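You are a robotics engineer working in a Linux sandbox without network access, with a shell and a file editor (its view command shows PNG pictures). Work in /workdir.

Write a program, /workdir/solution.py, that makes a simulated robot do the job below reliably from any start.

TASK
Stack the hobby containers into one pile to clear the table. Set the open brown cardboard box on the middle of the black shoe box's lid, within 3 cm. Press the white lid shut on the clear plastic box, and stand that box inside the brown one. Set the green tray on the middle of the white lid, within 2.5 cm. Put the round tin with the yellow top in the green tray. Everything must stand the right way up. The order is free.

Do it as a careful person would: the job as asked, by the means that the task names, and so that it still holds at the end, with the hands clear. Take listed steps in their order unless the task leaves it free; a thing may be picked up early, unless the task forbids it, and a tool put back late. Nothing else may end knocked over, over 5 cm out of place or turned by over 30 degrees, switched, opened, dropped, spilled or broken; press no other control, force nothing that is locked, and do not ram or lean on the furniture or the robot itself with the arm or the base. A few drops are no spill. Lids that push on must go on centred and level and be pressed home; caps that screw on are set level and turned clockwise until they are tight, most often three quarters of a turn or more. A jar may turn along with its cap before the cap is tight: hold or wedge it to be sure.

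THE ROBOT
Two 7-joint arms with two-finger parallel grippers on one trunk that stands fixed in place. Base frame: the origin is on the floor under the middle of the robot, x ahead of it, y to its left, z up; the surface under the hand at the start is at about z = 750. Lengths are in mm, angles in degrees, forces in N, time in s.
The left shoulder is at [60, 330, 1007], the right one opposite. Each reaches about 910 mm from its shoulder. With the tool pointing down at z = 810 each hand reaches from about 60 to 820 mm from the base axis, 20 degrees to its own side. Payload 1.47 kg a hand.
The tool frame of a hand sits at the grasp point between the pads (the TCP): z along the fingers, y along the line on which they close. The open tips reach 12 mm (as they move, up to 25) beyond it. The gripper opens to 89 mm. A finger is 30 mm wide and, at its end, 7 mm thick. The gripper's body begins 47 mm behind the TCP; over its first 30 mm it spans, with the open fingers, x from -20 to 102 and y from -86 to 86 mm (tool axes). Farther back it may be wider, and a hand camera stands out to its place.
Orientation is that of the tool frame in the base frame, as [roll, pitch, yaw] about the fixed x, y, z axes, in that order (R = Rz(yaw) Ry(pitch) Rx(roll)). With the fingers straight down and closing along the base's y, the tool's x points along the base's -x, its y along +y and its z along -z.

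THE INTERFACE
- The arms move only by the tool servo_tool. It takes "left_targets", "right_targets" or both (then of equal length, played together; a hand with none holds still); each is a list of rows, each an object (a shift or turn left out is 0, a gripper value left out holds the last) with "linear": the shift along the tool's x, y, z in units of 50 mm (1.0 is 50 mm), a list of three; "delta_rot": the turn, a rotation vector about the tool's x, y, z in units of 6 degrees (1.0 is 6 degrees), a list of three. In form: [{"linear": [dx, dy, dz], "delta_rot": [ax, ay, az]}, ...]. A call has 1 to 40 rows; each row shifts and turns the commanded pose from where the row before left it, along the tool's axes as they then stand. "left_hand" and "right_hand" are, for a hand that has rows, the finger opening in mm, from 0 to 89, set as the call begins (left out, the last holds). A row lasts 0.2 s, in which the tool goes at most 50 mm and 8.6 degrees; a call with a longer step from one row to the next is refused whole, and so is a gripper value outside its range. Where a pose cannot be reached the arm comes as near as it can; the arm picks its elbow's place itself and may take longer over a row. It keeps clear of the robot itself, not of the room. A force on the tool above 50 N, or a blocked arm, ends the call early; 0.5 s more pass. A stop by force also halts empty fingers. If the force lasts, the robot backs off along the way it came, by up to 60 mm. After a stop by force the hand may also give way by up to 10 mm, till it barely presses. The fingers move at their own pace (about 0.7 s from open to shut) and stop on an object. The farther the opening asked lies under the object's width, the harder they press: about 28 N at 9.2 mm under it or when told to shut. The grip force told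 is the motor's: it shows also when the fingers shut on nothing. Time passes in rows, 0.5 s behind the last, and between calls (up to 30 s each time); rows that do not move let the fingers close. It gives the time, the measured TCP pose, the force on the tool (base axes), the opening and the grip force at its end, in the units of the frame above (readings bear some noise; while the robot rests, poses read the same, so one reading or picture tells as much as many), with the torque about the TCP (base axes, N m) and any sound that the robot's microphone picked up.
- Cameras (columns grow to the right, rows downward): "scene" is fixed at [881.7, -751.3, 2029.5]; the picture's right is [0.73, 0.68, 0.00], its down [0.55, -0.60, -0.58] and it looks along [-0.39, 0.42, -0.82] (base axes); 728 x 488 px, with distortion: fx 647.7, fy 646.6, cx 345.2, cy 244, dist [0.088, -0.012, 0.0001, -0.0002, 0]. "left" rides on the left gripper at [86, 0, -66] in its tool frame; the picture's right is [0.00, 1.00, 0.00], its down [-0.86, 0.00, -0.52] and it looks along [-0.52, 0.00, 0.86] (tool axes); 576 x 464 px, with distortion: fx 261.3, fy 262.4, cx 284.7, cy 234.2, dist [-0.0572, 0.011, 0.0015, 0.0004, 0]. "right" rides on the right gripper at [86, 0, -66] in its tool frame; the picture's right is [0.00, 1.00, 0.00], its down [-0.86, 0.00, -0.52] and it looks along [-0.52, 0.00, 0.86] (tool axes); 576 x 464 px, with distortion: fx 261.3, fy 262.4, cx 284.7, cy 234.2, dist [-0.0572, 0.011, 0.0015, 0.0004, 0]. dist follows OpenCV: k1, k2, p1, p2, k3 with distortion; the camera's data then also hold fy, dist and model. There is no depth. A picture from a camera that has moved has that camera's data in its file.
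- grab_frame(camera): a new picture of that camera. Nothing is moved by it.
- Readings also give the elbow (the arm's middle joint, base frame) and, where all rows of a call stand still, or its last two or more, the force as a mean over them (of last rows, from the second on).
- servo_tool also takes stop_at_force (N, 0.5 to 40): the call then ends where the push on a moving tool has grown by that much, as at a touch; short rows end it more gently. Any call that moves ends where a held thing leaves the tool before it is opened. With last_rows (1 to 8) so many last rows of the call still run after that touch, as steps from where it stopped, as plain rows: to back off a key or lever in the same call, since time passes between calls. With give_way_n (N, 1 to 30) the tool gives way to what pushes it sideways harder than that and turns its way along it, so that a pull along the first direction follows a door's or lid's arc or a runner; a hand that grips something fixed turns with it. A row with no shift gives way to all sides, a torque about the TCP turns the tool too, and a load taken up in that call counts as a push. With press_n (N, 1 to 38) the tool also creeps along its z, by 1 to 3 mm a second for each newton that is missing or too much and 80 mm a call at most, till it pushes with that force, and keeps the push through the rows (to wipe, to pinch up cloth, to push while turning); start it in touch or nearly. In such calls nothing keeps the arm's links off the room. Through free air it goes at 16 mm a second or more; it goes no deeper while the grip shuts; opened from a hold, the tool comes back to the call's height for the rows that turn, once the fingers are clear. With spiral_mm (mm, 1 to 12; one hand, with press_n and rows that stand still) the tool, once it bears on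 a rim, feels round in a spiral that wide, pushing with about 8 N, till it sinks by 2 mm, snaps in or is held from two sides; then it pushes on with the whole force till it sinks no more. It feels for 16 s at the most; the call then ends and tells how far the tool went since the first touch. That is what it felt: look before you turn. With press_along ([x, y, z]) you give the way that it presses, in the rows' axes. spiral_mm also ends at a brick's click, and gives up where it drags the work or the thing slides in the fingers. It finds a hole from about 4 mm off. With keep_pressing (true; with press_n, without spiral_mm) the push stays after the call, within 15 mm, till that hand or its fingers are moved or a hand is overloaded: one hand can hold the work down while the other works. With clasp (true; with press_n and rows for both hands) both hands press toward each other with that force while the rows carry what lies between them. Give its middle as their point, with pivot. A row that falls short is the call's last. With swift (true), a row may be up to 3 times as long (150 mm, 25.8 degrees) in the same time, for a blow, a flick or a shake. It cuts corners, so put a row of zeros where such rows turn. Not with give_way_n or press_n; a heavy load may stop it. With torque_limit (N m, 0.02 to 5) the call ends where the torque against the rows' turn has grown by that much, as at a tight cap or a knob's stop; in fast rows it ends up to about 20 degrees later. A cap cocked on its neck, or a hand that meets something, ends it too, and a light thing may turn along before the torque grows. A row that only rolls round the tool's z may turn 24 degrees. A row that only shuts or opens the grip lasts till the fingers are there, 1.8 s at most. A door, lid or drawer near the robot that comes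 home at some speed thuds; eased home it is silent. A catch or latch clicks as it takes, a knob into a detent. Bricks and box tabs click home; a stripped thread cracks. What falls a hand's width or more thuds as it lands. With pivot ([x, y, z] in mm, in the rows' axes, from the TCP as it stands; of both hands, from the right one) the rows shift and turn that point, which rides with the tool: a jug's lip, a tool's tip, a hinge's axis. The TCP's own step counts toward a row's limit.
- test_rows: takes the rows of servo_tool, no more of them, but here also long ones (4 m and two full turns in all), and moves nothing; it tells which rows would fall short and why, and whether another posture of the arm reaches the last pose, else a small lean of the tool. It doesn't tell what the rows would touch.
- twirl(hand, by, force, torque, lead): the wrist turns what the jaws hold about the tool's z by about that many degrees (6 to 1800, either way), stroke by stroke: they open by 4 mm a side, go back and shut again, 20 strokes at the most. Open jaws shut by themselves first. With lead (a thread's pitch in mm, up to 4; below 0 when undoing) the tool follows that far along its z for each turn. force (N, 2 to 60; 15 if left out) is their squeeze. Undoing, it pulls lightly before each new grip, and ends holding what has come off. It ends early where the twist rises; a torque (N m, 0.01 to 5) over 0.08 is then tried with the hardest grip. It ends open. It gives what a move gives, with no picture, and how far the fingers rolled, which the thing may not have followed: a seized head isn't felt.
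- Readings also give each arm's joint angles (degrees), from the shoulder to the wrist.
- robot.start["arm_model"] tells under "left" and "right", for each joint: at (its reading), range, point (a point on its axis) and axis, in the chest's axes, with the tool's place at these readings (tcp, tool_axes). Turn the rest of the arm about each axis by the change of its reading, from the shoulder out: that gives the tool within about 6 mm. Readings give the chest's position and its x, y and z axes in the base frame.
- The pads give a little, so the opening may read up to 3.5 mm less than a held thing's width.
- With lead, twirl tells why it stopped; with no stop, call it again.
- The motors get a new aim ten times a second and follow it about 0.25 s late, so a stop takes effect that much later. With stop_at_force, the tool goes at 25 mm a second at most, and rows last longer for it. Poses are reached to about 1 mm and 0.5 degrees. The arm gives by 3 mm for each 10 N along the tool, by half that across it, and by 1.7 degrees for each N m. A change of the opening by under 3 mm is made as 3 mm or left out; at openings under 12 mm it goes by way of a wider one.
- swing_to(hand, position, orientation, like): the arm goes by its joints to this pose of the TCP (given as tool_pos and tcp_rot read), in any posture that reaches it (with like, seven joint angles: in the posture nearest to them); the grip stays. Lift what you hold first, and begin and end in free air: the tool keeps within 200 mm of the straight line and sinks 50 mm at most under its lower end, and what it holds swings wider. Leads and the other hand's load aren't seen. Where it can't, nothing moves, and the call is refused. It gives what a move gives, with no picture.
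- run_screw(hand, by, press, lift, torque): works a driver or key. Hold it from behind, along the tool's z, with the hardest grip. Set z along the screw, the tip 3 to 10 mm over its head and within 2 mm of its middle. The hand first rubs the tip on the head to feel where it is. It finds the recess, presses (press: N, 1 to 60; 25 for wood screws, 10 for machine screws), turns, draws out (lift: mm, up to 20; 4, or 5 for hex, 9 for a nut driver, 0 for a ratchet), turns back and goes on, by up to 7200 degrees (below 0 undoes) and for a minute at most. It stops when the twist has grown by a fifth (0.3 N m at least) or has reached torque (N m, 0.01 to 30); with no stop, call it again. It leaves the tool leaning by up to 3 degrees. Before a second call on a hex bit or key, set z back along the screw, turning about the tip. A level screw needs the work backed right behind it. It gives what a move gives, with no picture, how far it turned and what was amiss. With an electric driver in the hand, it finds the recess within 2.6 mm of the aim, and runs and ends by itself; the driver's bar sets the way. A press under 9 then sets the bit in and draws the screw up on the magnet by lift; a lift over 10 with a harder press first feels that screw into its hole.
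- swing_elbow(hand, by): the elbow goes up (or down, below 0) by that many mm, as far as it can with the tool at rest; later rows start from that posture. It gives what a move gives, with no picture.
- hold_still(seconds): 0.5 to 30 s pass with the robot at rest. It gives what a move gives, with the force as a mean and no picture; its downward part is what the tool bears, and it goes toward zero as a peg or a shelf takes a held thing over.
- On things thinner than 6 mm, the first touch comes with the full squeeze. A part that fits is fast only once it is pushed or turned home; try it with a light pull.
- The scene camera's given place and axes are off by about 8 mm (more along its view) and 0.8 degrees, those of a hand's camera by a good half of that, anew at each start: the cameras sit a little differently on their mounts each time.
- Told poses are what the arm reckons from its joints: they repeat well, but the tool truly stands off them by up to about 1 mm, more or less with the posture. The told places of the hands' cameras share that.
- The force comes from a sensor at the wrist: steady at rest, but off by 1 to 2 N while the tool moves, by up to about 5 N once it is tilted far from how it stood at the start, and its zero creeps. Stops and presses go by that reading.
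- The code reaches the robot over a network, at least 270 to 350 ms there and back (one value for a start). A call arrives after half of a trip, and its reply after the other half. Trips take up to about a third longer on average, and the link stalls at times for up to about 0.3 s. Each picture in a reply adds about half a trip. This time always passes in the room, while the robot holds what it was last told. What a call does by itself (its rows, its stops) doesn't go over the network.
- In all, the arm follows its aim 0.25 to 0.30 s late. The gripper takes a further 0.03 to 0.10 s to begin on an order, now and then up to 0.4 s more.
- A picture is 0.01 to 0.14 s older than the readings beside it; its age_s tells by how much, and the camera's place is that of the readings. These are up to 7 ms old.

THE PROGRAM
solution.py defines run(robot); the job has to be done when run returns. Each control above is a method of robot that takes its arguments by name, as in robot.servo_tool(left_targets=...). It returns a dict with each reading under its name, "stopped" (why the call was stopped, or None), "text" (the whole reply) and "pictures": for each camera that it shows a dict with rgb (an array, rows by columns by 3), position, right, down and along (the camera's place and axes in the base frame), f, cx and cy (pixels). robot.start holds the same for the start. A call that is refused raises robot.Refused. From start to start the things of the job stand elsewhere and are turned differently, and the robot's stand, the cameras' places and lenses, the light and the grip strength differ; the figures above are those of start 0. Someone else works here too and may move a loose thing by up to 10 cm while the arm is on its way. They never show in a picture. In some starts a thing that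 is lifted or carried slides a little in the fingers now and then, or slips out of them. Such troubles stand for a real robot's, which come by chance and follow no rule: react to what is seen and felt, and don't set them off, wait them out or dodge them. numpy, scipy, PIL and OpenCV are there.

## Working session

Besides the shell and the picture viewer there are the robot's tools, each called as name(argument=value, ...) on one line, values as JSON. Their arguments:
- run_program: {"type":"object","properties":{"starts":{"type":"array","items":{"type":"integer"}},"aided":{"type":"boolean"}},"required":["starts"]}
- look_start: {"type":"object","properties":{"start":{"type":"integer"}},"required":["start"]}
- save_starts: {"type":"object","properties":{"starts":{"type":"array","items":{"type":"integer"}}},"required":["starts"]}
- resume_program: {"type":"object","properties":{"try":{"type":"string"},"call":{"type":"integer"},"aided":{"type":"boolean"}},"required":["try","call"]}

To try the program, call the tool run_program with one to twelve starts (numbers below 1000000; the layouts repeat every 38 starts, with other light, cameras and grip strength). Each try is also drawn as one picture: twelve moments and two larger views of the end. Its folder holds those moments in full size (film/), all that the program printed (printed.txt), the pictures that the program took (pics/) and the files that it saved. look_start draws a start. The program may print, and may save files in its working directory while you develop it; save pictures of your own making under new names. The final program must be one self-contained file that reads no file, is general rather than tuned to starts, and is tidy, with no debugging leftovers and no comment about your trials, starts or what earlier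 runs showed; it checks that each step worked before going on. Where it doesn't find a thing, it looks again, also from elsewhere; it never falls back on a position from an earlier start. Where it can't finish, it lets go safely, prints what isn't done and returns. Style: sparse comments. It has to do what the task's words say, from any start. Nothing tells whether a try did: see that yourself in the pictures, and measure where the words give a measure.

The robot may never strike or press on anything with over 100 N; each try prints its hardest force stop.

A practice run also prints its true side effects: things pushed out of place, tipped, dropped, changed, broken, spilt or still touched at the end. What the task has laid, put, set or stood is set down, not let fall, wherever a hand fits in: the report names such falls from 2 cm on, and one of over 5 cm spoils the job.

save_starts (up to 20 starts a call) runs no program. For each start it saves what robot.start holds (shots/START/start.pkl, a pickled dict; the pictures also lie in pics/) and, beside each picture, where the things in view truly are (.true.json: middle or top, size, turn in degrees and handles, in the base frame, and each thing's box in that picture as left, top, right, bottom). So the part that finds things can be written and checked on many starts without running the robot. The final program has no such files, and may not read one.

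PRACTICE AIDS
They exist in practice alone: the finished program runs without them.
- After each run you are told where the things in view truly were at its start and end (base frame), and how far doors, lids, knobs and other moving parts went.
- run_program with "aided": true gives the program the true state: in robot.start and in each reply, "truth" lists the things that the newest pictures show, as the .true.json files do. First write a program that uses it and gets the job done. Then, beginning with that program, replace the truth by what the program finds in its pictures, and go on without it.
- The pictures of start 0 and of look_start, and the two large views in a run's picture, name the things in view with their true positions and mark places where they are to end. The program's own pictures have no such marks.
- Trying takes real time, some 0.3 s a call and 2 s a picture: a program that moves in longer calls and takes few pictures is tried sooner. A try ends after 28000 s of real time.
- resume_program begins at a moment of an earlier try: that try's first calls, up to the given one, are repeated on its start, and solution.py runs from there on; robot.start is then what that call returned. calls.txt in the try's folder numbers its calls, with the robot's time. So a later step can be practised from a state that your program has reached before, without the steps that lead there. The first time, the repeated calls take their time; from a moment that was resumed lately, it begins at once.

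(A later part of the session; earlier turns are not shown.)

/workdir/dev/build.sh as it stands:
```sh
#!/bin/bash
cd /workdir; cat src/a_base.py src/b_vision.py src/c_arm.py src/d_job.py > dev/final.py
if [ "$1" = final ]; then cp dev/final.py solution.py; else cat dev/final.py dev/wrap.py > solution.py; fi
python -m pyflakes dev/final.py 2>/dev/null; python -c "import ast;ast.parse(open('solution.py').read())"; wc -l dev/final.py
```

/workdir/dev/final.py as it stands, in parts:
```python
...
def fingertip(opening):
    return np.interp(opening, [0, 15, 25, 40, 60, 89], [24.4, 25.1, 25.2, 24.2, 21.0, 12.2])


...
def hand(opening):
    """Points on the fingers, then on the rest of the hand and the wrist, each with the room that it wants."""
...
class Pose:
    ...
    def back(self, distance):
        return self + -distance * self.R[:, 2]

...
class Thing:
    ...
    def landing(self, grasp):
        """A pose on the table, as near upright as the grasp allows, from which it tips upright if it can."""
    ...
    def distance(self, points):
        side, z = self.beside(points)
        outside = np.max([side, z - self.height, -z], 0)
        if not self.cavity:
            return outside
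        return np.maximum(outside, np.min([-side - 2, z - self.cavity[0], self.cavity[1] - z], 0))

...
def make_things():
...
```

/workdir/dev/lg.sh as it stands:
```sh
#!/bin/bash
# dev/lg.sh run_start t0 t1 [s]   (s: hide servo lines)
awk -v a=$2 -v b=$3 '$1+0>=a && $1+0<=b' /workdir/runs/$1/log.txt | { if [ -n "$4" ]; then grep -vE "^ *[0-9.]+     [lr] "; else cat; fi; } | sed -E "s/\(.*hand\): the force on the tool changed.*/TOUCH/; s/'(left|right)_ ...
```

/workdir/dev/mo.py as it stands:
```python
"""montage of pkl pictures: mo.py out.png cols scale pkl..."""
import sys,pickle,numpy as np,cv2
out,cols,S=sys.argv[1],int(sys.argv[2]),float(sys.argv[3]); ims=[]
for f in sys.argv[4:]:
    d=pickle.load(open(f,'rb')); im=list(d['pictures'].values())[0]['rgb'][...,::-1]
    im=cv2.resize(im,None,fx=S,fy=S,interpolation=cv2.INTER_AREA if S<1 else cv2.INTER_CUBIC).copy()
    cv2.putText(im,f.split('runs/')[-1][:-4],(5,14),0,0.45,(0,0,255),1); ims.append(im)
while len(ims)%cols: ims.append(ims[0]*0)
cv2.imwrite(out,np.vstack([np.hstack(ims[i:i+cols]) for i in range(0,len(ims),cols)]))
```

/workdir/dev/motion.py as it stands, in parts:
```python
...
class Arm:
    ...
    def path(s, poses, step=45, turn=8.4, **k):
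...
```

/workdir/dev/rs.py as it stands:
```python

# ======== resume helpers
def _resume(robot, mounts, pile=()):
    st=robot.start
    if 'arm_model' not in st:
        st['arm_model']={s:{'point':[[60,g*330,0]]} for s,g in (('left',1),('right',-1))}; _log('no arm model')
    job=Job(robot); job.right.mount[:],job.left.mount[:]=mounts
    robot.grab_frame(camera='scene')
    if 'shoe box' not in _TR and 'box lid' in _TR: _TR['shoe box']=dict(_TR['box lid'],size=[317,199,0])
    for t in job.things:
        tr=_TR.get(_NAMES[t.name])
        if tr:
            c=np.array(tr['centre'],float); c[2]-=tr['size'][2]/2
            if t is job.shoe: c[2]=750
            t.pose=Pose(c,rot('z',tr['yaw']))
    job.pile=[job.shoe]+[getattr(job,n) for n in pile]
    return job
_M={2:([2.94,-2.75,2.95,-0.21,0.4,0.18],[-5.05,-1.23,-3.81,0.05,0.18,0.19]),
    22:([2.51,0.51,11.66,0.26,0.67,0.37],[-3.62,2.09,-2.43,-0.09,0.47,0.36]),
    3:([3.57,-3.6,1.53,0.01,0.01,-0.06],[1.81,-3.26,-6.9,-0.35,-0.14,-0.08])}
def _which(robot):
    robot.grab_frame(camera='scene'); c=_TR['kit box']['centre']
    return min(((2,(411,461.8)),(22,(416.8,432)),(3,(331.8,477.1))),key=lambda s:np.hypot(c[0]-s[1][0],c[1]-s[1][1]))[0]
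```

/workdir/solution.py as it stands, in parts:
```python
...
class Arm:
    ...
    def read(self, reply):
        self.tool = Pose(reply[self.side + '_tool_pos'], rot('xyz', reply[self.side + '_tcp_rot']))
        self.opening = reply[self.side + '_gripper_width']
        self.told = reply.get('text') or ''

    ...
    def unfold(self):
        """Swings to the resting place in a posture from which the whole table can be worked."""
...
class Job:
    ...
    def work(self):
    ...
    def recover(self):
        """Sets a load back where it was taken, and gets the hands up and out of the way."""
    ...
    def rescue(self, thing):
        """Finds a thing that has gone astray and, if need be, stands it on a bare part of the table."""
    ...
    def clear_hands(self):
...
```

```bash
        tool = thing.pose @ grasp.pose
        self.failures.append(tool)
        arm.grasp = grasp
        arm.move(tool.back((tool.p - arm.tool.p) @ tool.R[:, 2]), step=10)
        goal = tool.back(9 * grasp.shallow)
        if arm.feel(goal, 3, step=4) and np.linalg.norm(arm.tool.p - goal.p) > 4:
            raise thing.setback('is not free to be gripped', missed=True)
        if not grasp.shallow:
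            arm.grip(grasp.squeeze)
        elif arm.feel(tool.back(-7), 2):
            arm.servo(STILL * 4, grasp.squeeze, press_n=3)
        if not grasp.gauge[0] <= arm.opening <= grasp.gauge[1]:
            raise thing.setback('is not between the fingers', missed=True)
        if not thing.astray:
            held = track(arm.look(), thing, thing.pose, arm.tool, GRASPED)
            if not held:
                raise thing.setback('is not held as it should be', missed=True)
            thing.pose = held
        self.failures.pop()
        arm.load, arm.held, self.origin, thing.misses = thing, arm.tool.inverse() @ thing.pose, arm.tool, 0

    def pick(self, arm, thing, grasp):
        self.use(arm).travel((thing.pose @ grasp.pose).back(thing.sight), grasp.opening)
        self.confirm(arm, thing, 20)
        tips = (grasp.pose @ [0, 0, fingertip(grasp.opening)])[2]
        arm.move((thing.pose @ grasp.pose).back((thing.height + 16 - tips) / -grasp.pose.R[2, 2]), step=30)
        self.confirm(arm, thing, 10)
        self.take(arm, thing, grasp)

    def carry(self, arm, end):
        lifted = arm.reachable(arm.tool.at_height(max(end.p[2], arm.tool.p[2] + 55)))
        arm.move(arm.tool + 12 * UP, step=4)
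        arm.move(lifted, step=25)
        arm.move(end, step=30)

    def put(self, arm, thing, turn, shift):
        """Carries the thing over the pile, corrects for how it lies in the hand by then, and sets it down."""
        base = self.pile[-1]
        wall = base.height - base.floor

        def goal():
            seat = base.pose.level(base.pose.p[2] + base.floor).turned(turn)
            return Pose(seat @ shift, seat.R)

        hover = goal() @ arm.held.inverse() + (wall + 45) * UP
        if thing is self.lid:
            # Held off to the side, the lid leaves the clear box in sight.
            hover = hover + hover.R[:, 1] * np.sign(arm.held.p[1]) * 85 + 10 * UP
        self.carry(arm, arm.reachable(hover))
        view = arm.look()
        thing.pose = track(view, thing, arm.tool @ arm.held, arm.tool, SLID) or arm.tool @ arm.held
        self.spot_base(view, thing)
        arm.held = arm.tool.inverse() @ thing.pose
        tool = goal() @ arm.held.inverse()
        arm.move(tool.at_height(arm.tool.p[2]), step=12)
        arm.feel(tool + (wall + 20) * UP, 4, step=5)
        touched = arm.feel(tool + -12 * UP, 1 if thing is self.lid else 2)
        if touched and arm.tool.p[2] > tool.p[2] + 5:
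            touched = arm.feel(tool + -12 * UP, 2)
        if not touched or arm.tool.p[2] - tool.p[2] > (wall - 4 if wall > 5 else 18):
            raise Setback(f'the {thing.name} did not come to rest on the {base.name}')
        arm.let_go(thing.height + 20)
        thing.pose, thing.placed = goal(), True

    def recover(self):
        """Sets a load back where it was taken, and gets the hands up and out of the way."""
        for arm in self.arms:
            if arm.load:
                arm.load.astray = True
                with suppress(Setback):
                    self.carry(arm, arm.reachable(self.origin.at_height(max(arm.tool.p[2] + 55, self.origin.p[2]))))
                    arm.move(self.origin + 80 * UP, step=25)
                with suppress(Setback):
                    if arm.load:
                        arm.feel(arm.tool.at_height(TABLE), 2, step=3)
            with suppress(Setback):
                if arm.grasp or arm.tool.p[2] < SAFE_Z:
                    arm.let_go(75)

    def place(self, thing, tilt):
        """Moves the thing until it is seen to sit on top of the pile."""
        self.sight(thing)
        if thing.placed and self.sits(thing, tilt):
            return
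        if thing is self.lid and thing.pose.R[2, 0] > 0:
            thing.pose = thing.pose.turned(180)
        arm, grasp, turn = self.plan(thing)
        # The lid fits too closely to be aimed home. It is laid on overhanging the near side and the end
        # with the long tab (on which it stood raised), and is then nudged in.
        shift = [-3.5, 4 * np.sign(grasp.pose.p[1]), 0] if thing is self.lid else [0, 0, 0]
        self.pick(arm, thing, grasp)
        self.put(arm, thing, turn, shift)
        self.disturbed = False
        self.sight(thing)
        if thing is not self.lid:
            self.spot_base(thing.view, thing)
        if not (self.sits(thing, tilt) and self.top_in_place()):
            raise thing.setback(f'does not sit right on the {self.pile[-1].name}')

    def sits(self, thing, tilt, tolerance=None):
        base = self.pile[-1]
        return (thing.pose.apart(base.pose) < (tolerance or thing.tolerance) and thing.pose.tilt < tilt
                and abs(thing.pose.p[2] - base.pose.p[2] - base.floor) < 3 + tilt)

    def top_in_place(self):
        top = self.pile[-1]
        return top is self.shoe or top.pose.apart(self.pile[-2].pose) < 1.7 * top.tolerance

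    def check_top(self):
        """Looks whether the top of the pile is still in its place; if not, it has to be placed anew."""
        top = self.pile[-1]
        if top in (self.shoe, self.lid):
            self.find(top)
        elif not (self.inspect(self.arm_for(top), top) and self.top_in_place()):
            raise self.pile.pop().setback('has been pushed out of its place')
        self.disturbed = False

    # Fallen things

    def survey(self, thing):
        """Finds a thing that may lie any way up. Gives the views that show it and its surroundings."""
        regions = [(thing.pose.p, 330), (self.pile[-1].pose.p, 170), (thing.pose.p, 170)]
        regions += [((x, y), 250) for y, x in product((-450, 450, 0), (430, 720))]
        found = []
        for (x, y, *_), spread in regions:
            middle = Pose([x, y, TABLE + 110])
            arm = self.nearest(middle)
            far = [self.look_from(arm, pose) for pose in arm.round_about(middle)]
            score, thing.pose = search(thing, far, middle.p, (spread, spread, 120))
            if score < 0.35:
                continue
            arm = self.nearest(thing.pose)
            points = [arm.viewpoint(thing, turn, 30) for turn in (110, 0, -110)]
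            near = [self.look_from(arm, pose.at_height(max(pose.p[2], 1010))) for pose in points]
            found.append((*search(thing, near, thing.middle, 35), near, far))
            if found[-1][0] > 0.6:
                break
        score, pose, near, far = max(found, key=lambda entry: entry[0], default=(0, None, [], []))
        if score < 0.45:
            raise Unfinished(f'the {thing.name} is not to be seen')
        thing.pose = self.right_way_up(thing, pose, near)
        self.spot_base(near[1], thing)
        return near + far

    def right_way_up(self, thing, pose, views):
        """Chooses between a pose and its like-looking flip."""
        if thing is not self.tub and pose.tilt > 90:
            pose = pose.flipped(thing.height)
        if thing is self.tin:
            flipped = yellowness(thing, pose.flipped(thing.height), views) > yellowness(thing, pose, views)
        else:
            pose = fit(thing, pose, views, LOOSE)
            # A grasp that has just failed speaks against what the tabs seem to show.
            flipped = thing is self.lid and shows_tabs(thing, pose, views) != thing.misses % 2
        return pose.flipped(thing.height) if flipped else pose

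    def stands_ready(self, thing):
        """Whether the thing can be taken to its place from where it lies."""
        on_table = thing.pose.tilt < 8 and (thing.pose @ thing.body)[:, 2].min() < TABLE + 8
        on_pile = thing in (self.box, self.tub, self.tray) and self.sits(thing, 4, 150) and self.top_in_place()
        return (on_table or on_pile) and thing.misses < 2

    def rescue_options(self, thing, ground):
        """Arms, grasps and tool poses for setting the thing down nearer to upright, the most promising first."""
        picks = []
        for grasp in thing.rescues:
            tool = thing.pose @ grasp.pose
            landing = tool.lean < 82 and thing.landing(grasp)
            if landing:
                way = [tool, tool.back(35), tool.back(75), tool.back(75) + 50 * UP, tool + 40 * UP]
                cost = self.grasp_cost(thing, grasp, way, ground) + tool.lean + landing.tilt
                cost += 100 * (landing.tilt > 80) + 100 * (landing.tilt > 100)
                if grasp.shallow and tool.p[2] > TABLE + 100:
                    cost += tool.apart(self.pile[-1].pose)
                picks += [(cost + arm.effort(tool), arm, grasp, landing) for arm in self.arms]
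        clearings = {arm: list(ground.clearings(arm)) for arm in self.arms}
        options = []
        for cost, arm, grasp, landing in sorted(picks, key=lambda pick: pick[0])[:24]:
            ends = []
            for (spot, room), yaw in product(clearings[arm], range(0, 360, 30)):
                end = Pose(spot * [1, 1, 0], rot('z', yaw)) @ landing @ grasp.pose
                ends.append((cost + arm.effort(end) + 0.2 * end.angle_to(thing.pose @ grasp.pose)
                             + 4 * max(0, np.linalg.norm(thing.half) + 30 - room)
                             + self.crowding(hand(grasp.release), [end, end.back(75)], thing, ground), arm, grasp, end))
            options += sorted(ends, key=lambda option: option[0])[:9:4]
        return [option[1:] for option in sorted(options, key=lambda option: option[0])]

    def ferry(self, arm, thing, grasp, end, ground):
        """Two raised poses between which hand and load pass clear of everything, as low as may be."""
        start, load = thing.pose @ grasp.pose, grasp.pose.inverse() @ thing.body
        load = np.vstack([load, (load + np.roll(load, 1, 0)) / 2])
        shape = np.vstack([hand(grasp.opening), np.c_[load, np.full(len(load), 18)]])
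        for z in np.arange(max(start.p[2], end.p[2]) + 50, 1250, 25):
            a, b = (arm.reachable(pose.at_height(z)) for pose in (start, end))
            if not self.crowding(shape, [a, *arm.between(a, b, 30, 15)], thing, ground):
                break
        return a, b

    def rescue(self, thing):
        """Finds a thing that has gone astray and, if need be, stands it on a bare part of the table."""
        views = self.survey(thing)
        if self.stands_ready(thing):
            thing.astray = False
            return
        views += [self.look_from(arm, arm.lookouts()[0]) for arm in self.arms]
        ground = Ground(views, self.known())
        self.use(None)
        for arm, grasp, end in self.rescue_options(thing, ground)[:40]:
            tool = thing.pose @ grasp.pose
            lifted, hover = self.ferry(arm, thing, grasp, end, ground)
            if arm.can_follow([*arm.route(arm.tool, tool.back(75)), tool, lifted, hover, end, end.back(75)]):
                break
        else:
            raise thing.setback('lies out of reach', missed=True)
        arm.travel(tool.back(75), grasp.opening)
        self.take(arm, thing, grasp)
        arm.move(arm.tool + 12 * UP, step=4)
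        arm.move(lifted, step=15)
        arm.move(hover, end + 45 * UP, step=25)
        arm.feel(end + -25 * UP, 2, step=3)
        arm.let_go(75)

    # The lid

    def easiest(self, point, ways):
        arm, pose = min(((arm, Pose(point, down(way))) for arm, way in product(self.arms, ways)),
                        key=lambda option: option[0].effort(option[1]) + 80 * option[0].parked)
        return self.use(arm), pose

    def nudge(self, axis, side, rim):
        """Pushes one side of the loose lid inward with the back of a finger, till its skirt drops over the rim."""
        lid = self.lid.pose
        outward = side * unit(lid.yaw + 90 * axis)
        edge = lid.at_height(rim + fingertip(0) - 5).p + outward * self.lid.half[axis]
        arm, pose = self.easiest(edge, (bearing(outward) + 90, bearing(outward) - 90))
        start = pose + 24 * outward
        arm.travel(start + 40 * UP, 0)
        if arm.feel(start, 3, step=5):
            raise Setback('a finger met something beside the lid')
        arm.feel(pose + 1 * outward, 8)
        arm.move(start, start + 40 * UP, step=15)

    def lid_level(self, arm, pose):
        """Height of the lid's middle, by touch."""
        if not arm.feel(pose + -10 * UP, 2):
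            raise self.lid.setback('was not felt under the fingers')
        return arm.tool.p[2] - fingertip(0)

    def press(self, rim):
        """Presses the lid home, if it is felt to lie down on the rim; true if it is then shut."""
        arm, pose = self.easiest(self.lid.pose.at_height(rim + 4.5 + fingertip(0)).p,
                                 self.lid.pose.yaw + np.arange(0, 360, 90))
        arm.travel(pose + 35 * UP, 0)
        arm.move(pose + 14 * UP, step=12)
        loose = self.lid_level(arm, pose)
        shut = False
        if loose < rim + 7:
            shut = any(arm.press(force) for force in (20, 30, 38))
            arm.ease_off()
            arm.move(pose + 12 * UP, step=6)
            shut |= self.lid_level(arm, pose) < min(loose - 1.2, rim + 3.6)
        arm.move(pose + 35 * UP, step=15)
        return shut

    def close_tub(self):
        self.place(self.lid, 16)
        rim = self.tub.pose.p[2] + self.tub.height
        pushed = []
        for _ in range(8):
            rise = 2 * self.lid.half * self.lid.pose.R[2, :2]
            if abs(rise).max() < 6 and self.press(rim):
                self.lid.pose = self.lid.pose.level(rim - 10.5)
                self.pile.append(self.lid)
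                return self.check_top()
            sides = sorted(product((0, 1), (1, -1)), key=lambda s: s[1] * rise[s[0]] + 5 * pushed.count(s))
            pushed.append(sides[0])
            self.nudge(*sides[0], rim)
            self.sight(self.lid)
            if not self.sits(self.lid, 16, 60):
                break
            self.tub.pose = Pose(self.lid.pose.level(self.tub.pose.p[2]).p, self.tub.pose.R)
        raise self.lid.setback('has not gone down on the rim')

    def clear_hands(self):
        self.recover()
        for arm in self.arms:
            try:
                arm.park()
            except Setback:
                arm.unfold()


def run(robot):
    job = Job(robot)
    try:
        job.work()
        print('The pile is complete.')
    except (Unfinished, robot.Refused) as reason:
        left = [thing.task for thing in job.things[1:] if thing not in job.pile]
        print(f'Stopped: {reason}. Not done: {"; ".join(left)}.')
    job.clear_hands()
E
python - <<'E'
import sys; sys.path.insert(0,'/workdir/dev')
from ed import *
sub(A,"from dataclasses import dataclass\n","from contextlib import suppress\nfrom dataclasses import dataclass\n")
between(W,"def _looked(","_locate,_track",'''def _looked(v,arm):
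    f=_sys._getframe(2)
    while f.f_code.co_name in ('look_from','<listcomp>','new'): f=f.f_back
    v.n=_N[0]; _N[0]+=1; v.why=f.f_code.co_name
    _pk.dump(dict(pictures={arm.side:v.picture},p=arm.tool.p,R=arm.tool.R,w=arm.opening,mount=arm.mount.copy(),truth=list(_TR.values())),open('s%03d_%s.pkl'%(v.n,v.why),'wb'))
_hook(Arm,'look',_looked)
_hook(Job,'plan',lambda r,j,t,*a:_log('PLAN',t.name,r[0].side,r[1].pose.p,'head',heading((t.pose@r[1].pose).R),'tilt',r[1].pose.lean))
_hook(Job,'calibrate',lambda r,j,arm,t:_log('CAL',arm.side,np.round(arm.mount,2).tolist(),_err(t,t.pose)))
_hook(Job,'lid_level',lambda r,j,*a:_log('LEVEL',r-j.tub.pose.p[2]-61))
_hook(Job,'nudge',lambda r,j,*a:_log('NUDGE',a[:2]))
_hook(Job,'survey',lambda r,j,t:_log('SURVEY',t.name,'misses',t.misses,_err(t,t.pose)))
_hook(Job,'ferry',lambda r,j,arm,t,g,end,gr:_log('OPTION',arm.side,t.rescues.index(g),'lean',(t.pose@g.pose).lean,'cost',j.grasp_cost(t,g,[t.pose@g.pose],gr),'land',t.landing(g).tilt,'lean',end.lean,end.p,'z',r[0].p[2]))
_hook(Arm,'can_follow',lambda r,a,p:_log('CAN',r))
_hook(Arm,'let_go',lambda r,a,*x:_log('LETGO'))
_search=search
def search(t,views,m,s):
    r=_search(t,views,m,s); _log('SEARCH',views[0].n,t.name,'%.2f'%r[0],_err(t,r[1])); return r
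''')
sub(W,"            if n=='servo_tool':","            if n=='test_rows' and 'every row is in reach' not in r['text']: _log('TEST',r['text'][:300].replace('\\n',' | '))\n            if n=='servo_tool':")
E
dev/build.sh; awk 'length>120' dev/final.py
```

```text
1362 dev/final.py
```

```bash
cd /workdir && cat > dev/t9.py <<'E'
import sys; sys.path.insert(0,'/workdir/dev')
from final import *
import collections
for t in make_things()[1:]:
    t.pose=Pose(); seen=set(); print(t.name,len(t.rescues))
    for i,g in enumerate(t.rescues):
        sh=hand(g.opening); P=g.pose
        fing=min(t.distance(P.back(b)@sh[:54,:3]).min() for b in (0,10,20,40))
        body=(t.distance(P@sh[54:,:3])-sh[54:,3]).min()
        # pad overlap: points of the closing plane(s) that meet the thing
        tip=fingertip(g.opening if g.opening>60 else 10)
        pad=np.array([(x,y,tip-u) for x in np.linspace(-15,15,7) for u in np.linspace(0,36,10) for y in np.arange(-g.opening/2,g.opening/2,0.7)])
        hit=(t.distance(P@pad)<0.3).reshape(70,-1); n=hit.any(1).sum(); ys=np.arange(-g.opening/2,g.opening/2,0.7)[hit.any(0)]
        L=t.landing(g)
        key=(round(P.lean),round(fing),round(body),int(n),(round(ys.min()),round(ys.max())) if len(ys) else None,(round(L.tilt),round((L@P).lean)) if L else None)
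        if key not in seen and (not t.round or i<6 or key[:1]+key[-1:] not in {k[:1]+k[-1:] for k in seen}): print('  ',i,'lean/fing/body/pad/span/land',key)
        seen.add(key)
E
python dev/t9.py
```

```text
brown box 16
   0 lean/fing/body/pad/span/land (0, 10, 26, 49, (0, 2), (0, 0))
   1 lean/fing/body/pad/span/land (25, 10, 24, 40, (0, 2), (0, 25))
   2 lean/fing/body/pad/span/land (0, 10, 26, 49, (-3, 0), (0, 0))
   3 lean/fing/body/pad/span/land (25, 10, 24, 40, (-3, 0), (0, 25))
   6 lean/fing/body/pad/span/land (0, 10, 26, 49, (-2, 0), (0, 0))
   7 lean/fing/body/pad/span/land (25, 10, 24, 40, (-2, 0), (0, 25))
clear box 38
   0 lean/fing/body/pad/span/land (6, 10, 11, 70, (-4, 1), (0, 6))
   1 lean/fing/body/pad/span/land (6, 10, 11, 70, (-1, 4), (0, 6))
   4 lean/fing/body/pad/span/land (8, 15, 23, 70, (-1, 3), (0, 8))
   5 lean/fing/body/pad/span/land (26, 14, 11, 61, (-1, 3), (0, 26))
   6 lean/fing/body/pad/span/land (46, 6, 3, 60, (-1, 3), (0, 46))
   9 lean/fing/body/pad/span/land (8, 15, 23, 70, (-2, 0), (0, 8))
   10 lean/fing/body/pad/span/land (26, 14, 11, 61, (-2, 0), (0, 26))
   11 lean/fing/body/pad/span/land (46, 6, 3, 60, (-2, 0), (0, 46))
   24 lean/fing/body/pad/span/land (180, 7, 28, 42, (-37, 37), (180, 0))
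   25 lean/fing/body/pad/span/land (150, 7, 17, 31, (-37, 37), (180, 30))
   26 lean/fing/body/pad/span/land (130, 7, 12, 33, (-38, 38), (180, 50))
   27 lean/fing/body/pad/span/land (115, 6, 10, 38, (-38, 38), (49, 66))
   28 lean/fing/body/pad/span/land (102, 6, 17, 42, (-38, 38), (42, 60))
   29 lean/fing/body/pad/span/land (150, 7, 13, 31, (-37, 37), (180, 30))
   30 lean/fing/body/pad/span/land (130, 7, 16, 33, (-38, 38), (180, 50))
white lid 72
   0 lean/fing/body/pad/span/land (0, -1, 39, 14, (-13, 7), (0, 0))
   1 lean/fing/body/pad/span/land (0, -1, 39, 14, (-7, 13), (0, 0))
   8 lean/fing/body/pad/span/land (180, 1, 32, 21, (-1, 1), (180, 0))
   9 lean/fing/body/pad/span/land (155, 2, 30, 12, (-1, 1), (180, 25))
   10 lean/fing/body/pad/span/land (135, 2, 21, 9, (-1, 1), (180, 45))
   11 lean/fing/body/pad/span/land (124, 2, 14, 9, (-1, 1), (70, 54))
   12 lean/fing/body/pad/span/land (116, 2, 8, 11, (-1, 1), (70, 46))
   22 lean/fing/body/pad/span/land (135, 2, 25, 9, (-1, 1), (74, 61))
   23 lean/fing/body/pad/span/land (124, 2, 14, 9, (-1, 1), (65, 59))
   24 lean/fing/body/pad/span/land (116, 2, 4, 11, (-1, 1), (56, 60))
   44 lean/fing/body/pad/span/land (180, 2, 32, 21, (-1, 1), (180, 0))
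   56 lean/fing/body/pad/span/land (90, 14, 31, 49, (-9, 8), (28, 62))
   57 lean/fing/body/pad/span/land (90, 14, 31, 49, (-8, 9), (28, 62))
   58 lean/fing/body/pad/span/land (90, 14, 31, 49, (-9, 8), (26, 64))
   59 lean/fing/body/pad/span/land (90, 14, 31, 49, (-8, 9), (26, 64))
green tray 40
   0 lean/fing/body/pad/span/land (0, 2, 31, 28, (-1, 1), (0, 0))
   1 lean/fing/body/pad/span/land (25, 2, 28, 15, (-1, 1), (0, 25))
   2 lean/fing/body/pad/span/land (45, 3, 19, 12, (-1, 1), (0, 45))
   32 lean/fing/body/pad/span/land (90, 15, 32, 49, (-8, 8), (27, 63))
   34 lean/fing/body/pad/span/land (90, 15, 32, 49, (-8, 8), (26, 64))
round tin 624
   0 lean/fing/body/pad/span/land (0, 7, 27, 28, (-38, 38), (0, 0))
   1 lean/fing/body/pad/span/land (25, 7, 25, 23, (-37, 38), (0, 25))
   2 lean/fing/body/pad/span/land (45, 7, 9, 21, (-37, 38), (0, 45))
   3 lean/fing/body/pad/span/land (60, 7, 8, 27, (-37, 38), (0, 60))
   4 lean/fing/body/pad/span/land (25, 7, 21, 23, (-37, 38), (0, 25))
   5 lean/fing/body/pad/span/land (40, 7, 10, 21, (-37, 38), (0, 40))
   288 lean/fing/body/pad/span/land (180, 7, 27, 35, (-38, 38), (180, 0))
   289 lean/fing/body/pad/span/land (155, 7, 25, 23, (-37, 38), (180, 25))
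   290 lean/fing/body/pad/span/land (135, 7, 9, 21, (-37, 38), (90, 45))
   291 lean/fing/body/pad/span/land (120, 7, 8, 27, (-37, 38), (90, 30))
   292 lean/fing/body/pad/span/land (155, 7, 21, 23, (-37, 38), (90, 65))
   293 lean/fing/body/pad/span/land (140, 7, 10, 21, (-37, 38), (90, 50))
   576 lean/fing/body/pad/span/land (90, 13, 25, 68, (-12, 12), (39, 51))
```

```bash
cd /workdir && cat > dev/res.py <<'E'
"""res.py RUN_START 'pile,names' [only_thing]: builds a solution.py that resumes the job with the next thing astray."""
import sys,re,subprocess
run,pile=sys.argv[1],[n for n in sys.argv[2].split(',') if n]; only=sys.argv[3] if len(sys.argv)>3 else None
M={m[0]:eval(m[1]) for m in re.findall(r'CAL (\w+) (\[.*?\])',open(f'/workdir/runs/{run}/log.txt').read())}
subprocess.run('/workdir/dev/build.sh')
open('/workdir/solution.py','a').write(open('/workdir/dev/rs.py').read()+f'''
def _job(robot):
    job=_resume(robot,({M['right']},{M['left']}),{pile})
    for t in job.pile[1:]: t.placed=True
    if {only!r}:
        t=getattr(job,{only!r}); t.astray=True
        for a in job.arms: a.unfold()
        for k in range(7):
            try: job.rescue(t)
            except Setback as e: print('Trying again',e); job.recover()
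            if not t.astray: break
        return
    job.things[len(job.pile)].astray=True; job.disturbed=True
    try: job.work(); print('complete')
    except Unfinished as e: print('Stopped',e)
    job.clear_hands()
_run=_job
''')
E
grep CAL runs/024_start2/log.txt; python dev/res.py 024_start2 box,tub
```

```text
  29.9 CAL right [2.94, -2.75, 2.95, -0.21, 0.4, 0.18] [475.3, -410.5, 750.0] y120.6 t0.0 ERR [0.3, -0.5, 0.5] 0.6 (true t0)
  56.2 CAL left [-5.05, -1.23, -3.81, 0.05, 0.18, 0.19] [411.0, 461.8, 750.0] y170.8 t0.0 ERR [1.0, -0.0, -0.0] -0.2 (true t0)
1362 dev/final.py
```

resume_program(try="024_start2", call=373, aided=true)

```text
start 2: the program ran to its end; ended at 1654 s after 460 calls; force stops 0; side effects: none; picture: runs/032_start2/film.png
truly, at the start (base frame, mm): kit box middle [410.0, 462.0, 768.0], turned -9.0 degrees; box lid middle [440.0, 100.0, 852.0], turned 0.0 degrees; lidded parts box middle [475.0, -411.0, 780.0], turned 120.0 degrees; kit box top [410.0, 462.0, 751.0], turned -9.0 degrees; parts tray middle [744.0, -150.0, 758.0], turned 0.0 degrees; lid middle [510.0, -130.0, 763.0], turned -90.0 degrees; tin of beeswax middle [588.0, 288.0, 762.0], turned -167.0 degrees; parts tray top [744.0, -150.0, 751.0], turned 0.0 degrees; shoe box middle [440.0, 100.0, 808.0], turned 0.0 degrees; front bumper middle [643.0, 77.0, 751.0], turned -12.0 degrees; rear bumper middle [667.0, 110.0, 751.0], turned -49.0 degrees; side panel middle [735.0, 190.0, 807.0], turned 18.0 degrees; hub disc middle [686.0, 133.0, 751.0], turned -25.0 degrees; axle bar middle [683.0, 30.0, 751.0], turned -80.0 degrees; hub disc middle [694.0, 72.0, 751.0], turned -132.0 degrees; dashboard middle [716.0, 141.0, 751.0], turned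 -109.0 degrees
truly, at the end (base frame, mm): kit box middle [439.0, 103.0, 888.0], turned -90.0 degrees; box lid middle [440.0, 100.0, 852.0], turned 0.0 degrees; lidded parts box middle [438.0, 94.0, 902.0], turned -179.0 degrees; kit box top [439.0, 103.0, 871.0], turned -90.0 degrees; parts tray middle [438.0, 94.0, 948.0], turned 1.0 degrees; lid middle [438.0, 94.0, 931.0], turned -179.0 degrees; tin of beeswax middle [527.0, 381.0, 762.0], turned -63.0 degrees; parts tray top [438.0, 94.0, 941.0], turned 1.0 degrees
Trying again: the clear box has been pushed out of its place.
Trying again: the brown box has been pushed out of its place.
Trying again: the brown box slipped out.
Trying again: the green tray slipped out.
Trying again: the round tin is not where it was.
Trying again: the round tin slipped out.
Trying again: the round tin slipped out.
Trying again: the round tin slipped out.
Trying again: the round tin is no longer where it was seen.
Trying again: the round tin is no longer where it was seen.
Trying again: the round tin is no longer where it was seen.
Trying again: the round tin is no longer where it was seen.
Trying again: the round tin is no longer where it was seen.
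Trying again: the round tin is no longer where it was seen.
Trying again: the round tin is no longer where it was seen.
Trying again: the round tin is no longer where it was seen.
Trying again: the round tin is no longer where it was seen.
Trying again: the round tin is no longer where it was seen.
Trying again: the round tin is no longer where it was seen.
Stopped too many tries
```

```bash
cd /workdir && dev/lg.sh 032_start2 0 1000 s | cut -c1-150 | head -120
```

```text
 707.0 SEARCH 0 white lid 0.97 [604.5, -99.5, 777.3] y86.0 t169.0 ERR [-0.9, 0.9, 1.0] 0.0 (true t170)
 720.5 SEARCH 3 white lid 0.98 [604.5, -100.0, 775.8] y87.0 t169.8 ERR [-0.9, 0.9, -0.5] 1.0 (true t170)
 720.5 FOLLOW 4 survey clear box 0.93 [484.9, -417.1, 749.5] y109.5 t0.0 ERR [-1.0, 0.4, 0.0] 0.5 (true t0)
 720.5 SURVEY white lid misses 0 [603.7, -100.5, 778.6] y86.1 t169.5 ERR [-0.3, 0.2, 2.2] 0.1 (true t170)
 741.1 OPTION right 35 lean 66.5 cost 0.0 land 70.2 lean 53.8 [437.8, -224.0, 803.6] z 978.6
 741.1 CAN True
 772.5 LETGO
 785.3 SEARCH 8 white lid 1.00 [458.7, -151.6, 769.2] y84.3 t176.5 ERR [-0.8, 0.3, -2.3] 0.3 (true t3)
 798.9 SEARCH 11 white lid 1.00 [457.2, -150.8, 756.6] y-96.5 t4.4 ERR [-0.5, -0.7, 2.1] -0.5 (true t3)
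 798.9 FOLLOW 12 survey clear box 0.97 [485.5, -416.9, 749.5] y109.9 t0.0 ERR [-1.1, -0.2, 0.0] 0.9 (true t0)
 798.9 SURVEY white lid misses 0 [457.6, -150.9, 755.1] y-96.4 t3.6 ERR [-0.5, -0.4, 0.6] -0.4 (true t3)
 805.1 FOLLOW 14 inspect clear box 1.00 [485.0, -415.4, 749.5] y109.5 t0.0 ERR [0.6, -0.2, 0.0] 0.5 (true t0)
 805.1 SAY Trying again: the clear box has been pushed out of its place.
 807.9 LETGO
 818.7 SEARCH 15 clear box 0.81 [488.9, -424.2, 843.4] y111.1 t168.6 ERR [-3.0, -0.5, 33.5] 2.1 (true t0)
 832.0 SEARCH 18 clear box 1.00 [483.0, -416.8, 750.5] y109.3 t2.3 ERR [-0.3, 0.9, 1.0] 0.3 (true t0)
 832.0 FOLLOW 19 survey brown box 0.00 NONE
 832.0 SURVEY clear box misses 0 [484.5, -415.7, 750.2] y109.5 t0.8 ERR [0.3, 0.0, 0.7] 0.5 (true t0)
 840.4 FOLLOW 21 inspect brown box 1.00 [410.8, 461.6, 750.0] y-9.2 t0.0 ERR [0.9, -0.2, -0.0] -0.2 (true t0)
 840.4 SAY Trying again: the brown box has been pushed out of its place.
 851.9 SEARCH 22 brown box 0.76 [411.5, 460.6, 783.3] y170.7 t179.9 ERR [1.7, -1.1, -2.7] -0.3 (true t0)
 864.1 SEARCH 25 brown box 0.93 [411.4, 460.9, 747.5] y170.8 t0.1 ERR [1.6, -0.8, -2.5] -0.2 (true t0)
 864.1 FOLLOW 26 survey black shoe box 0.00 NONE
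 864.1 SURVEY brown box misses 0 [411.3, 461.4, 750.1] y170.8 t0.5 ERR [1.3, -0.5, 0.1] -0.2 (true t0)
 868.7 FOLLOW 28 inspect black shoe box 0.76 [439.9, 98.2, 750.0] y-0.2 t0.0 ERR [-0.1, -1.8, -0.0] -0.2 (true t0)
 872.1 SEE 29 inspect brown box 1.00 [410.7, 461.0, 750.0] y170.8 t0.0 ERR [0.8, -0.8, -0.0] -0.2 (true t0)
 872.1 PLAN brown box left [-20.0, 105.5, 36.0] head -9.2 tilt 0.0
 874.5 SEE 30 confirm brown box 0.98 [410.7, 460.3, 750.0] y170.8 t0.0 ERR [1.0, -1.6, -0.0] -0.2 (true t0)
 877.7 SEE 31 confirm brown box 0.70 [410.4, 461.3, 750.0] y171.0 t0.0 ERR [0.5, -0.7, -0.0] -0.0 (true t0)
 884.5 TRACK 32 take brown box 0.78 [411.1, 463.0, 749.9] y170.8 t0.1 ERR [0.2, -1.0, -0.1] -0.2 (true t0)
 888.4 SAY Trying again: the brown box slipped out.
 892.3 LETGO
 903.0 SEARCH 33 brown box 0.58 [399.8, 462.2, 753.5] y80.7 t2.6 ERR [-10.5, 2.4, 3.5] 89.7 (true t0)
 915.3 SEARCH 36 brown box 0.93 [411.2, 457.9, 782.9] y170.8 t180.0 ERR [1.3, -0.9, -3.1] -0.2 (true t0)
 915.3 FOLLOW 37 survey black shoe box 0.00 NONE
 915.3 SURVEY brown box misses 0 [411.0, 458.0, 749.6] y170.9 t0.5 ERR [1.0, -1.0, -0.4] -0.1 (true t0)
 920.1 FOLLOW 39 inspect black shoe box 0.76 [439.3, 98.2, 750.0] y-0.2 t0.0 ERR [-0.7, -1.8, -0.0] -0.2 (true t0)
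 923.6 SEE 40 inspect brown box 0.99 [410.5, 457.8, 750.0] y170.9 t0.0 ERR [0.7, -1.1, -0.0] -0.1 (true t0)
 923.6 PLAN brown box left [-20.0, 105.5, 36.0] head -9.1 tilt 0.0
 926.1 SEE 41 confirm brown box 0.97 [410.3, 456.2, 750.0] y171.0 t0.0 ERR [0.7, -2.7, -0.0] -0.0 (true t0)
 929.3 SEE 42 confirm brown box 0.68 [409.9, 457.6, 750.0] y171.1 t0.0 ERR [0.1, -1.4, -0.0] 0.1 (true t0)
 935.8 TRACK 43 take brown box 0.78 [410.2, 459.7, 750.0] y170.9 t0.1 ERR [0.4, -1.2, -0.0] -0.1 (true t0)
 943.5 TRACK 44 put brown box 0.71 [439.7, 93.8, 913.5] y89.8 t2.8 ERR [4.4, -0.3, 2.5] -0.2 (true t2)
 943.5 FOLLOW 44 put black shoe box 0.61 [439.2, 97.7, 750.0] y-0.4 t0.0 ERR [-0.8, -2.3, -0.0] -0.4 (true t0)
 953.5 LETGO
 956.6 SEE 45 inspect brown box 0.75 [438.8, 100.5, 870.0] y89.6 t0.0 ERR [1.5, -0.2, -0.0] -0.4 (true t0)
 956.6 FOLLOW 45 inspect black shoe box 0.00 NONE
 962.5 SEE 46 inspect clear box 1.00 [485.3, -415.4, 750.0] y109.6 t0.0 ERR [0.5, -0.5, 0.5] 0.6 (true t0)
 962.5 PLAN clear box right [0.0, 37.2, 34.0] head -70.4 tilt 6.0
 966.6 SEE 47 confirm clear box 1.00 [484.8, -415.1, 750.0] y109.5 t0.0 ERR [0.9, -0.1, 0.5] 0.5 (true t0)
 969.1 SEE 48 confirm clear box 1.00 [485.1, -415.1, 750.0] y109.5 t0.0 ERR [0.8, -0.4, 0.5] 0.5 (true t0)
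 977.1 TRACK 49 take clear box 0.77 [486.7, -416.1, 750.3] y109.4 t1.2 ERR [0.1, -1.1, 0.8] 0.4 (true t0)
 986.6 TRACK 50 put clear box 0.79 [439.8, 100.4, 949.1] y179.1 t0.9 ERR [-0.9, -0.9, -0.4] 0.1 (true t1)
 986.6 FOLLOW 50 put brown box 0.84 [438.4, 102.5, 870.0] y90.2 t0.0 ERR [-0.5, -0.6, -0.0] 0.2 (true t0)
```

```bash
cd /workdir && dev/lg.sh 032_start2 1170 1540 s | grep -v FOLLOW | cut -c1-150 | tail -n +1 | head -90
```

```text
1171.2 SEE 76 inspect green tray 0.61 [438.0, 93.4, 939.0] y-178.9 t0.0 ERR [0.0, -0.6, -1.0] 0.1 (true t0)
1178.8 SEE 77 inspect round tin 0.00 NONE
1178.8 SAY Trying again: the round tin is not where it was.
1181.7 LETGO
1192.8 SEARCH 78 round tin 0.91 [625.3, 243.6, 771.4] y-36.4 t179.2 ERR [1.1, 0.8, -2.6] 0.0 (true t180)
1205.2 SEARCH 81 round tin 0.90 [625.2, 243.6, 747.4] y85.0 t0.8 ERR [1.1, 0.7, -2.6] 0.0 (true t180)
1205.2 SURVEY round tin misses 1 [624.9, 243.8, 771.4] y85.0 t179.2 ERR [1.1, 0.7, -2.6] 0.0 (true t180)
1223.9 OPTION left 400 lean 24.5 cost 14.0 land 90.0 lean 65.0 [448.4, 406.5, 789.2] z 939.2
1223.9 CAN True
1244.5 SAY Trying again: the round tin slipped out.
1248.7 LETGO
1259.6 SEARCH 86 round tin 0.86 [594.9, 291.9, 770.7] y-112.4 t179.3 ERR [2.0, 1.0, -3.3] 0.0 (true t180)
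1272.1 SEARCH 89 round tin 0.74 [594.8, 291.1, 769.7] y102.9 t179.7 ERR [2.7, 1.5, -4.3] 0.0 (true t180)
1272.1 SURVEY round tin misses 0 [594.8, 291.1, 769.7] y102.9 t179.7 ERR [2.7, 1.5, -4.3] 0.0 (true t180)
1290.8 OPTION left 400 lean 25.1 cost 14.0 land 90.0 lean 65.0 [418.4, 386.5, 789.2] z 839.2
1290.8 CAN True
1306.7 SAY Trying again: the round tin slipped out.
1310.7 LETGO
1323.1 SEARCH 94 round tin 0.86 [593.2, 300.2, 746.6] y54.0 t0.7 ERR [1.6, 0.8, -3.4] 0.0 (true t180)
1335.6 SEARCH 97 round tin 0.74 [592.7, 299.5, 746.1] y-105.0 t0.5 ERR [2.6, 1.2, -3.9] 0.0 (true t180)
1335.6 SURVEY round tin misses 0 [592.8, 299.3, 770.1] y-105.0 t179.5 ERR [2.6, 1.2, -3.9] 0.0 (true t180)
1354.2 OPTION left 326 lean 44.8 cost 14.0 land 90.0 lean 45.0 [434.1, 380.0, 790.0] z 840.0
1354.2 CAN True
1374.4 SAY Trying again: the round tin slipped out.
1378.3 LETGO
1391.0 SEARCH 102 round tin 1.00 [527.1, 377.4, 751.9] y-25.6 t5.4 ERR [2.2, -1.5, 1.9] 0.0 (true t0)
1403.8 SEARCH 105 round tin 1.00 [526.9, 378.8, 773.0] y-19.9 t176.6 ERR [2.6, -1.0, -1.0] 0.0 (true t0)
1403.8 SURVEY round tin misses 0 [527.7, 377.7, 749.1] y-19.9 t3.4 ERR [2.6, -1.0, -1.0] 0.0 (true t0)
1419.9 SEE 109 inspect round tin 1.00 [527.4, 378.4, 750.0] y-19.3 t0.0 ERR [2.5, -0.8, -0.0] 0.0 (true t0)
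1419.9 PLAN round tin left [0.0, 0.0, 20.5] head 10.1 tilt 0.0
1421.8 SEE 110 confirm round tin 1.00 [527.5, 378.3, 750.0] y-17.4 t0.0 ERR [2.6, -0.7, -0.0] 0.0 (true t0)
1424.4 SEE 111 confirm round tin 0.00 NONE
1424.4 SAY Trying again: the round tin is no longer where it was seen.
1427.0 LETGO
1440.7 SEE 113 inspect round tin 1.00 [527.5, 378.5, 750.0] y-18.1 t0.0 ERR [2.4, -0.7, -0.0] 0.0 (true t0)
1440.7 PLAN round tin left [0.0, 0.0, 20.5] head 10.1 tilt 0.0
1442.5 SEE 114 confirm round tin 1.00 [527.5, 378.4, 750.0] y-18.0 t0.0 ERR [2.6, -0.7, -0.0] 0.0 (true t0)
1445.2 SEE 115 confirm round tin 0.00 NONE
1445.2 SAY Trying again: the round tin is no longer where it was seen.
1448.0 LETGO
1461.5 SEE 117 inspect round tin 1.00 [527.5, 378.3, 750.0] y-18.8 t0.0 ERR [2.6, -0.8, -0.0] 0.0 (true t0)
1461.5 PLAN round tin left [0.0, 0.0, 20.5] head 10.1 tilt 0.0
1463.4 SEE 118 confirm round tin 1.00 [527.6, 378.6, 750.0] y-18.0 t0.0 ERR [2.4, -0.5, -0.0] 0.0 (true t0)
1466.1 SEE 119 confirm round tin 0.00 NONE
1466.1 SAY Trying again: the round tin is no longer where it was seen.
1469.0 LETGO
1483.4 SEE 121 inspect round tin 1.00 [527.6, 378.6, 750.0] y-19.4 t0.0 ERR [2.4, -0.6, -0.0] 0.0 (true t0)
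1483.4 PLAN round tin left [0.0, 0.0, 20.5] head 10.1 tilt 0.0
1485.3 SEE 122 confirm round tin 1.00 [527.6, 378.4, 750.0] y-18.8 t0.0 ERR [2.6, -0.7, -0.0] 0.0 (true t0)
1487.8 SEE 123 confirm round tin 0.00 NONE
1487.8 SAY Trying again: the round tin is no longer where it was seen.
1490.7 LETGO
1504.5 SEE 125 inspect round tin 1.00 [527.4, 378.7, 750.0] y-19.6 t0.0 ERR [2.2, -0.7, -0.0] 0.0 (true t0)
1504.5 PLAN round tin left [0.0, 0.0, 20.5] head 10.1 tilt 0.0
1506.5 SEE 126 confirm round tin 1.00 [527.5, 378.4, 750.0] y-17.5 t0.0 ERR [2.6, -0.7, -0.0] 0.0 (true t0)
1509.1 SEE 127 confirm round tin 0.00 NONE
1509.1 SAY Trying again: the round tin is no longer where it was seen.
1511.7 LETGO
1526.7 SEE 129 inspect round tin 1.00 [527.6, 378.4, 750.0] y-18.9 t0.0 ERR [2.6, -0.6, -0.0] 0.0 (true t0)
1526.7 PLAN round tin left [0.0, 0.0, 20.5] head 10.1 tilt 0.0
1528.7 SEE 130 confirm round tin 1.00 [527.8, 378.6, 750.0] y-17.9 t0.0 ERR [2.5, -0.4, -0.0] 0.0 (true t0)
1531.3 SEE 131 confirm round tin 0.00 NONE
1531.3 SAY Trying again: the round tin is no longer where it was seen.
1534.0 LETGO
```

```bash
cd /workdir && dev/lg.sh 032_start2 1223 1250; dev/lg.sh 032_start2 1290 1311; dev/lg.sh 032_start2 1354 1379; python dev/mo.py dev/m.png 2 1 runs/032_start2/s110_* runs/032_start2/s111_*
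```

```text
1223.9 r 12 [339.2, -449.1, 1099.9] [-179.8, -0.2, 0.0] F [-0.4, 0.8, -0.8] w 19.9 
1223.9 OPTION left 400 lean 24.5 cost 14.0 land 90.0 lean 65.0 [448.4, 406.5, 789.2] z 939.2
1223.9 CAN True
1229.2 l 14 {h: 89.0} [650.5, 243.2, 841.2] [179.2, 24.3, -4.9] F [-1.0, 0.9, -1.3] w 88.5 
1230.5 l 2 [656.5, 241.9, 839.3] [179.2, 24.2, -5.4] F [-0.9, 0.3, -1.0] w 88.5 
1235.2 l 19 {'saf': 3} [626.4, 244.3, 772.3] [179.5, 24.7, -5.4] F [-1.1, 0.9, -0.7] w 88.5 
1237.0 l 3 {h: 60.0} [626.4, 244.1, 772.7] [179.4, 24.6, -5.4] F [-1.11, 0.31, -0.39] w 74.5 
1238.7 l 4 [626.2, 244.0, 783.7] [179.5, 24.7, -5.4] F [-0.9, 0.2, -2.0] w 74.5 
1241.9 l 12 [625.1, 243.4, 939.2] [179.5, 24.5, -4.9] F [-0.6, 0.1, -1.5] w 74.5 
1244.5 l 24 [548.4, 315.0, 939.1] [-180.0, -14.3, -28.8] F [0.5, 0.5, -1.2] w 59.6 row 8 (left hand): the held thing left the tool; the commanded p ['heard: thud']
1244.5 SAY Trying again: the round tin slipped out.
1246.4 l 3 {h: 89.0} [548.5, 314.6, 939.5] [-180.0, -14.3, -28.8] F [0.6, 0.01, -1.18] w 88.5 
1248.7 l 7 [531.7, 323.8, 1011.8] [-180.0, -14.3, -28.8] F [0.8, -0.1, -1.0] w 88.5 
1248.7 LETGO
1290.8 r 12 [339.5, -449.8, 1099.9] [-179.9, 0.1, 0.3] F [-0.5, 1.0, -0.6] w 19.9 
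1290.8 OPTION left 400 lean 25.1 cost 14.0 land 90.0 lean 65.0 [418.4, 386.5, 789.2] z 839.2
1290.8 CAN True
1295.8 l 13 {h: 89.0} [626.8, 297.8, 838.1] [-179.8, 25.3, 12.9] F [-1.0, 0.2, -1.1] w 88.5 
1297.0 l 2 [627.6, 298.8, 838.3] [-179.8, 25.3, 12.9] F [-0.6, 0.2, -1.0] w 88.5 
1301.7 l 19 {'saf': 3} [597.0, 291.7, 770.4] [-179.8, 25.3, 12.9] F [-0.3, 0.2, -0.9] w 88.5 
1303.3 l 3 {h: 60.0} [597.3, 291.6, 771.4] [-179.5, 24.9, 13.0] F [-0.67, 0.17, -0.24] w 74.5 
1305.0 l 4 [596.2, 291.6, 783.2] [-179.5, 24.9, 13.1] F [-0.7, 0.3, -2.2] w 74.5 
1306.7 l 5 [596.2, 292.4, 839.1] [-180.0, 25.1, 13.0] F [-0.7, -0.3, -1.1] w 59.6 row 5 (left hand): the held thing left the tool; the commanded p 
1306.7 SAY Trying again: the round tin slipped out.
1308.6 l 3 {h: 89.0} [596.2, 292.4, 839.1] [-180.0, 25.1, 13.0] F [-0.61, 0.07, -1.11] w 88.5 
1310.7 l 6 [627.0, 299.3, 906.4] [-179.9, 25.1, 13.0] F [-0.7, 0.3, -0.6] w 88.5 
1310.7 LETGO
1354.2 r 12 [339.9, -450.0, 1099.5] [180.0, 0.0, 0.0] F [-0.5, 0.9, -0.6] w 19.9 
1354.2 OPTION left 326 lean 44.8 cost 14.0 land 90.0 lean 45.0 [434.1, 380.0, 790.0] z 840.0
1354.2 CAN True
1359.5 l 14 {h: 89.0} [540.4, 313.5, 825.0] [-179.6, -44.8, -15.0] F [2.6, 0.0, -1.4] w 88.5 
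1360.8 l 2 [539.8, 312.8, 825.4] [-178.9, -44.9, -16.0] F [2.3, -0.2, -1.3] w 88.5 
1365.5 l 19 {'saf': 3} [591.2, 300.1, 773.3] [-179.6, -44.7, -15.1] F [2.3, 0.2, -1.5] w 88.5 
1367.2 l 3 {h: 60.0} [590.7, 299.4, 774.2] [-179.7, -44.8, -15.0] F [1.49, -0.84, 0.21] w 74.8 
1368.8 l 4 [591.0, 300.1, 784.6] [-179.5, -44.7, -15.1] F [2.1, 0.0, -2.0] w 74.8 
1370.7 l 5 [590.5, 299.9, 840.5] [-179.5, -44.7, -15.5] F [2.3, -0.5, -2.1] w 74.8 
1374.4 l 15 [434.0, 378.9, 835.4] [-179.6, 45.0, 0.4] F [-1.3, 0.4, -1.4] w 59.6 row 15 (left hand): the held thing left the tool; the commanded 
1374.4 SAY Trying again: the round tin slipped out.
1376.1 l 3 {h: 89.0} [434.1, 379.0, 835.5] [-179.6, 44.9, 0.4] F [-1.23, 0.46, -1.15] w 88.5 
1378.3 l 7 [487.5, 378.7, 888.3] [-179.6, 44.9, 0.4] F [-1.3, 0.0, -1.2] w 88.5 
1378.3 LETGO
```

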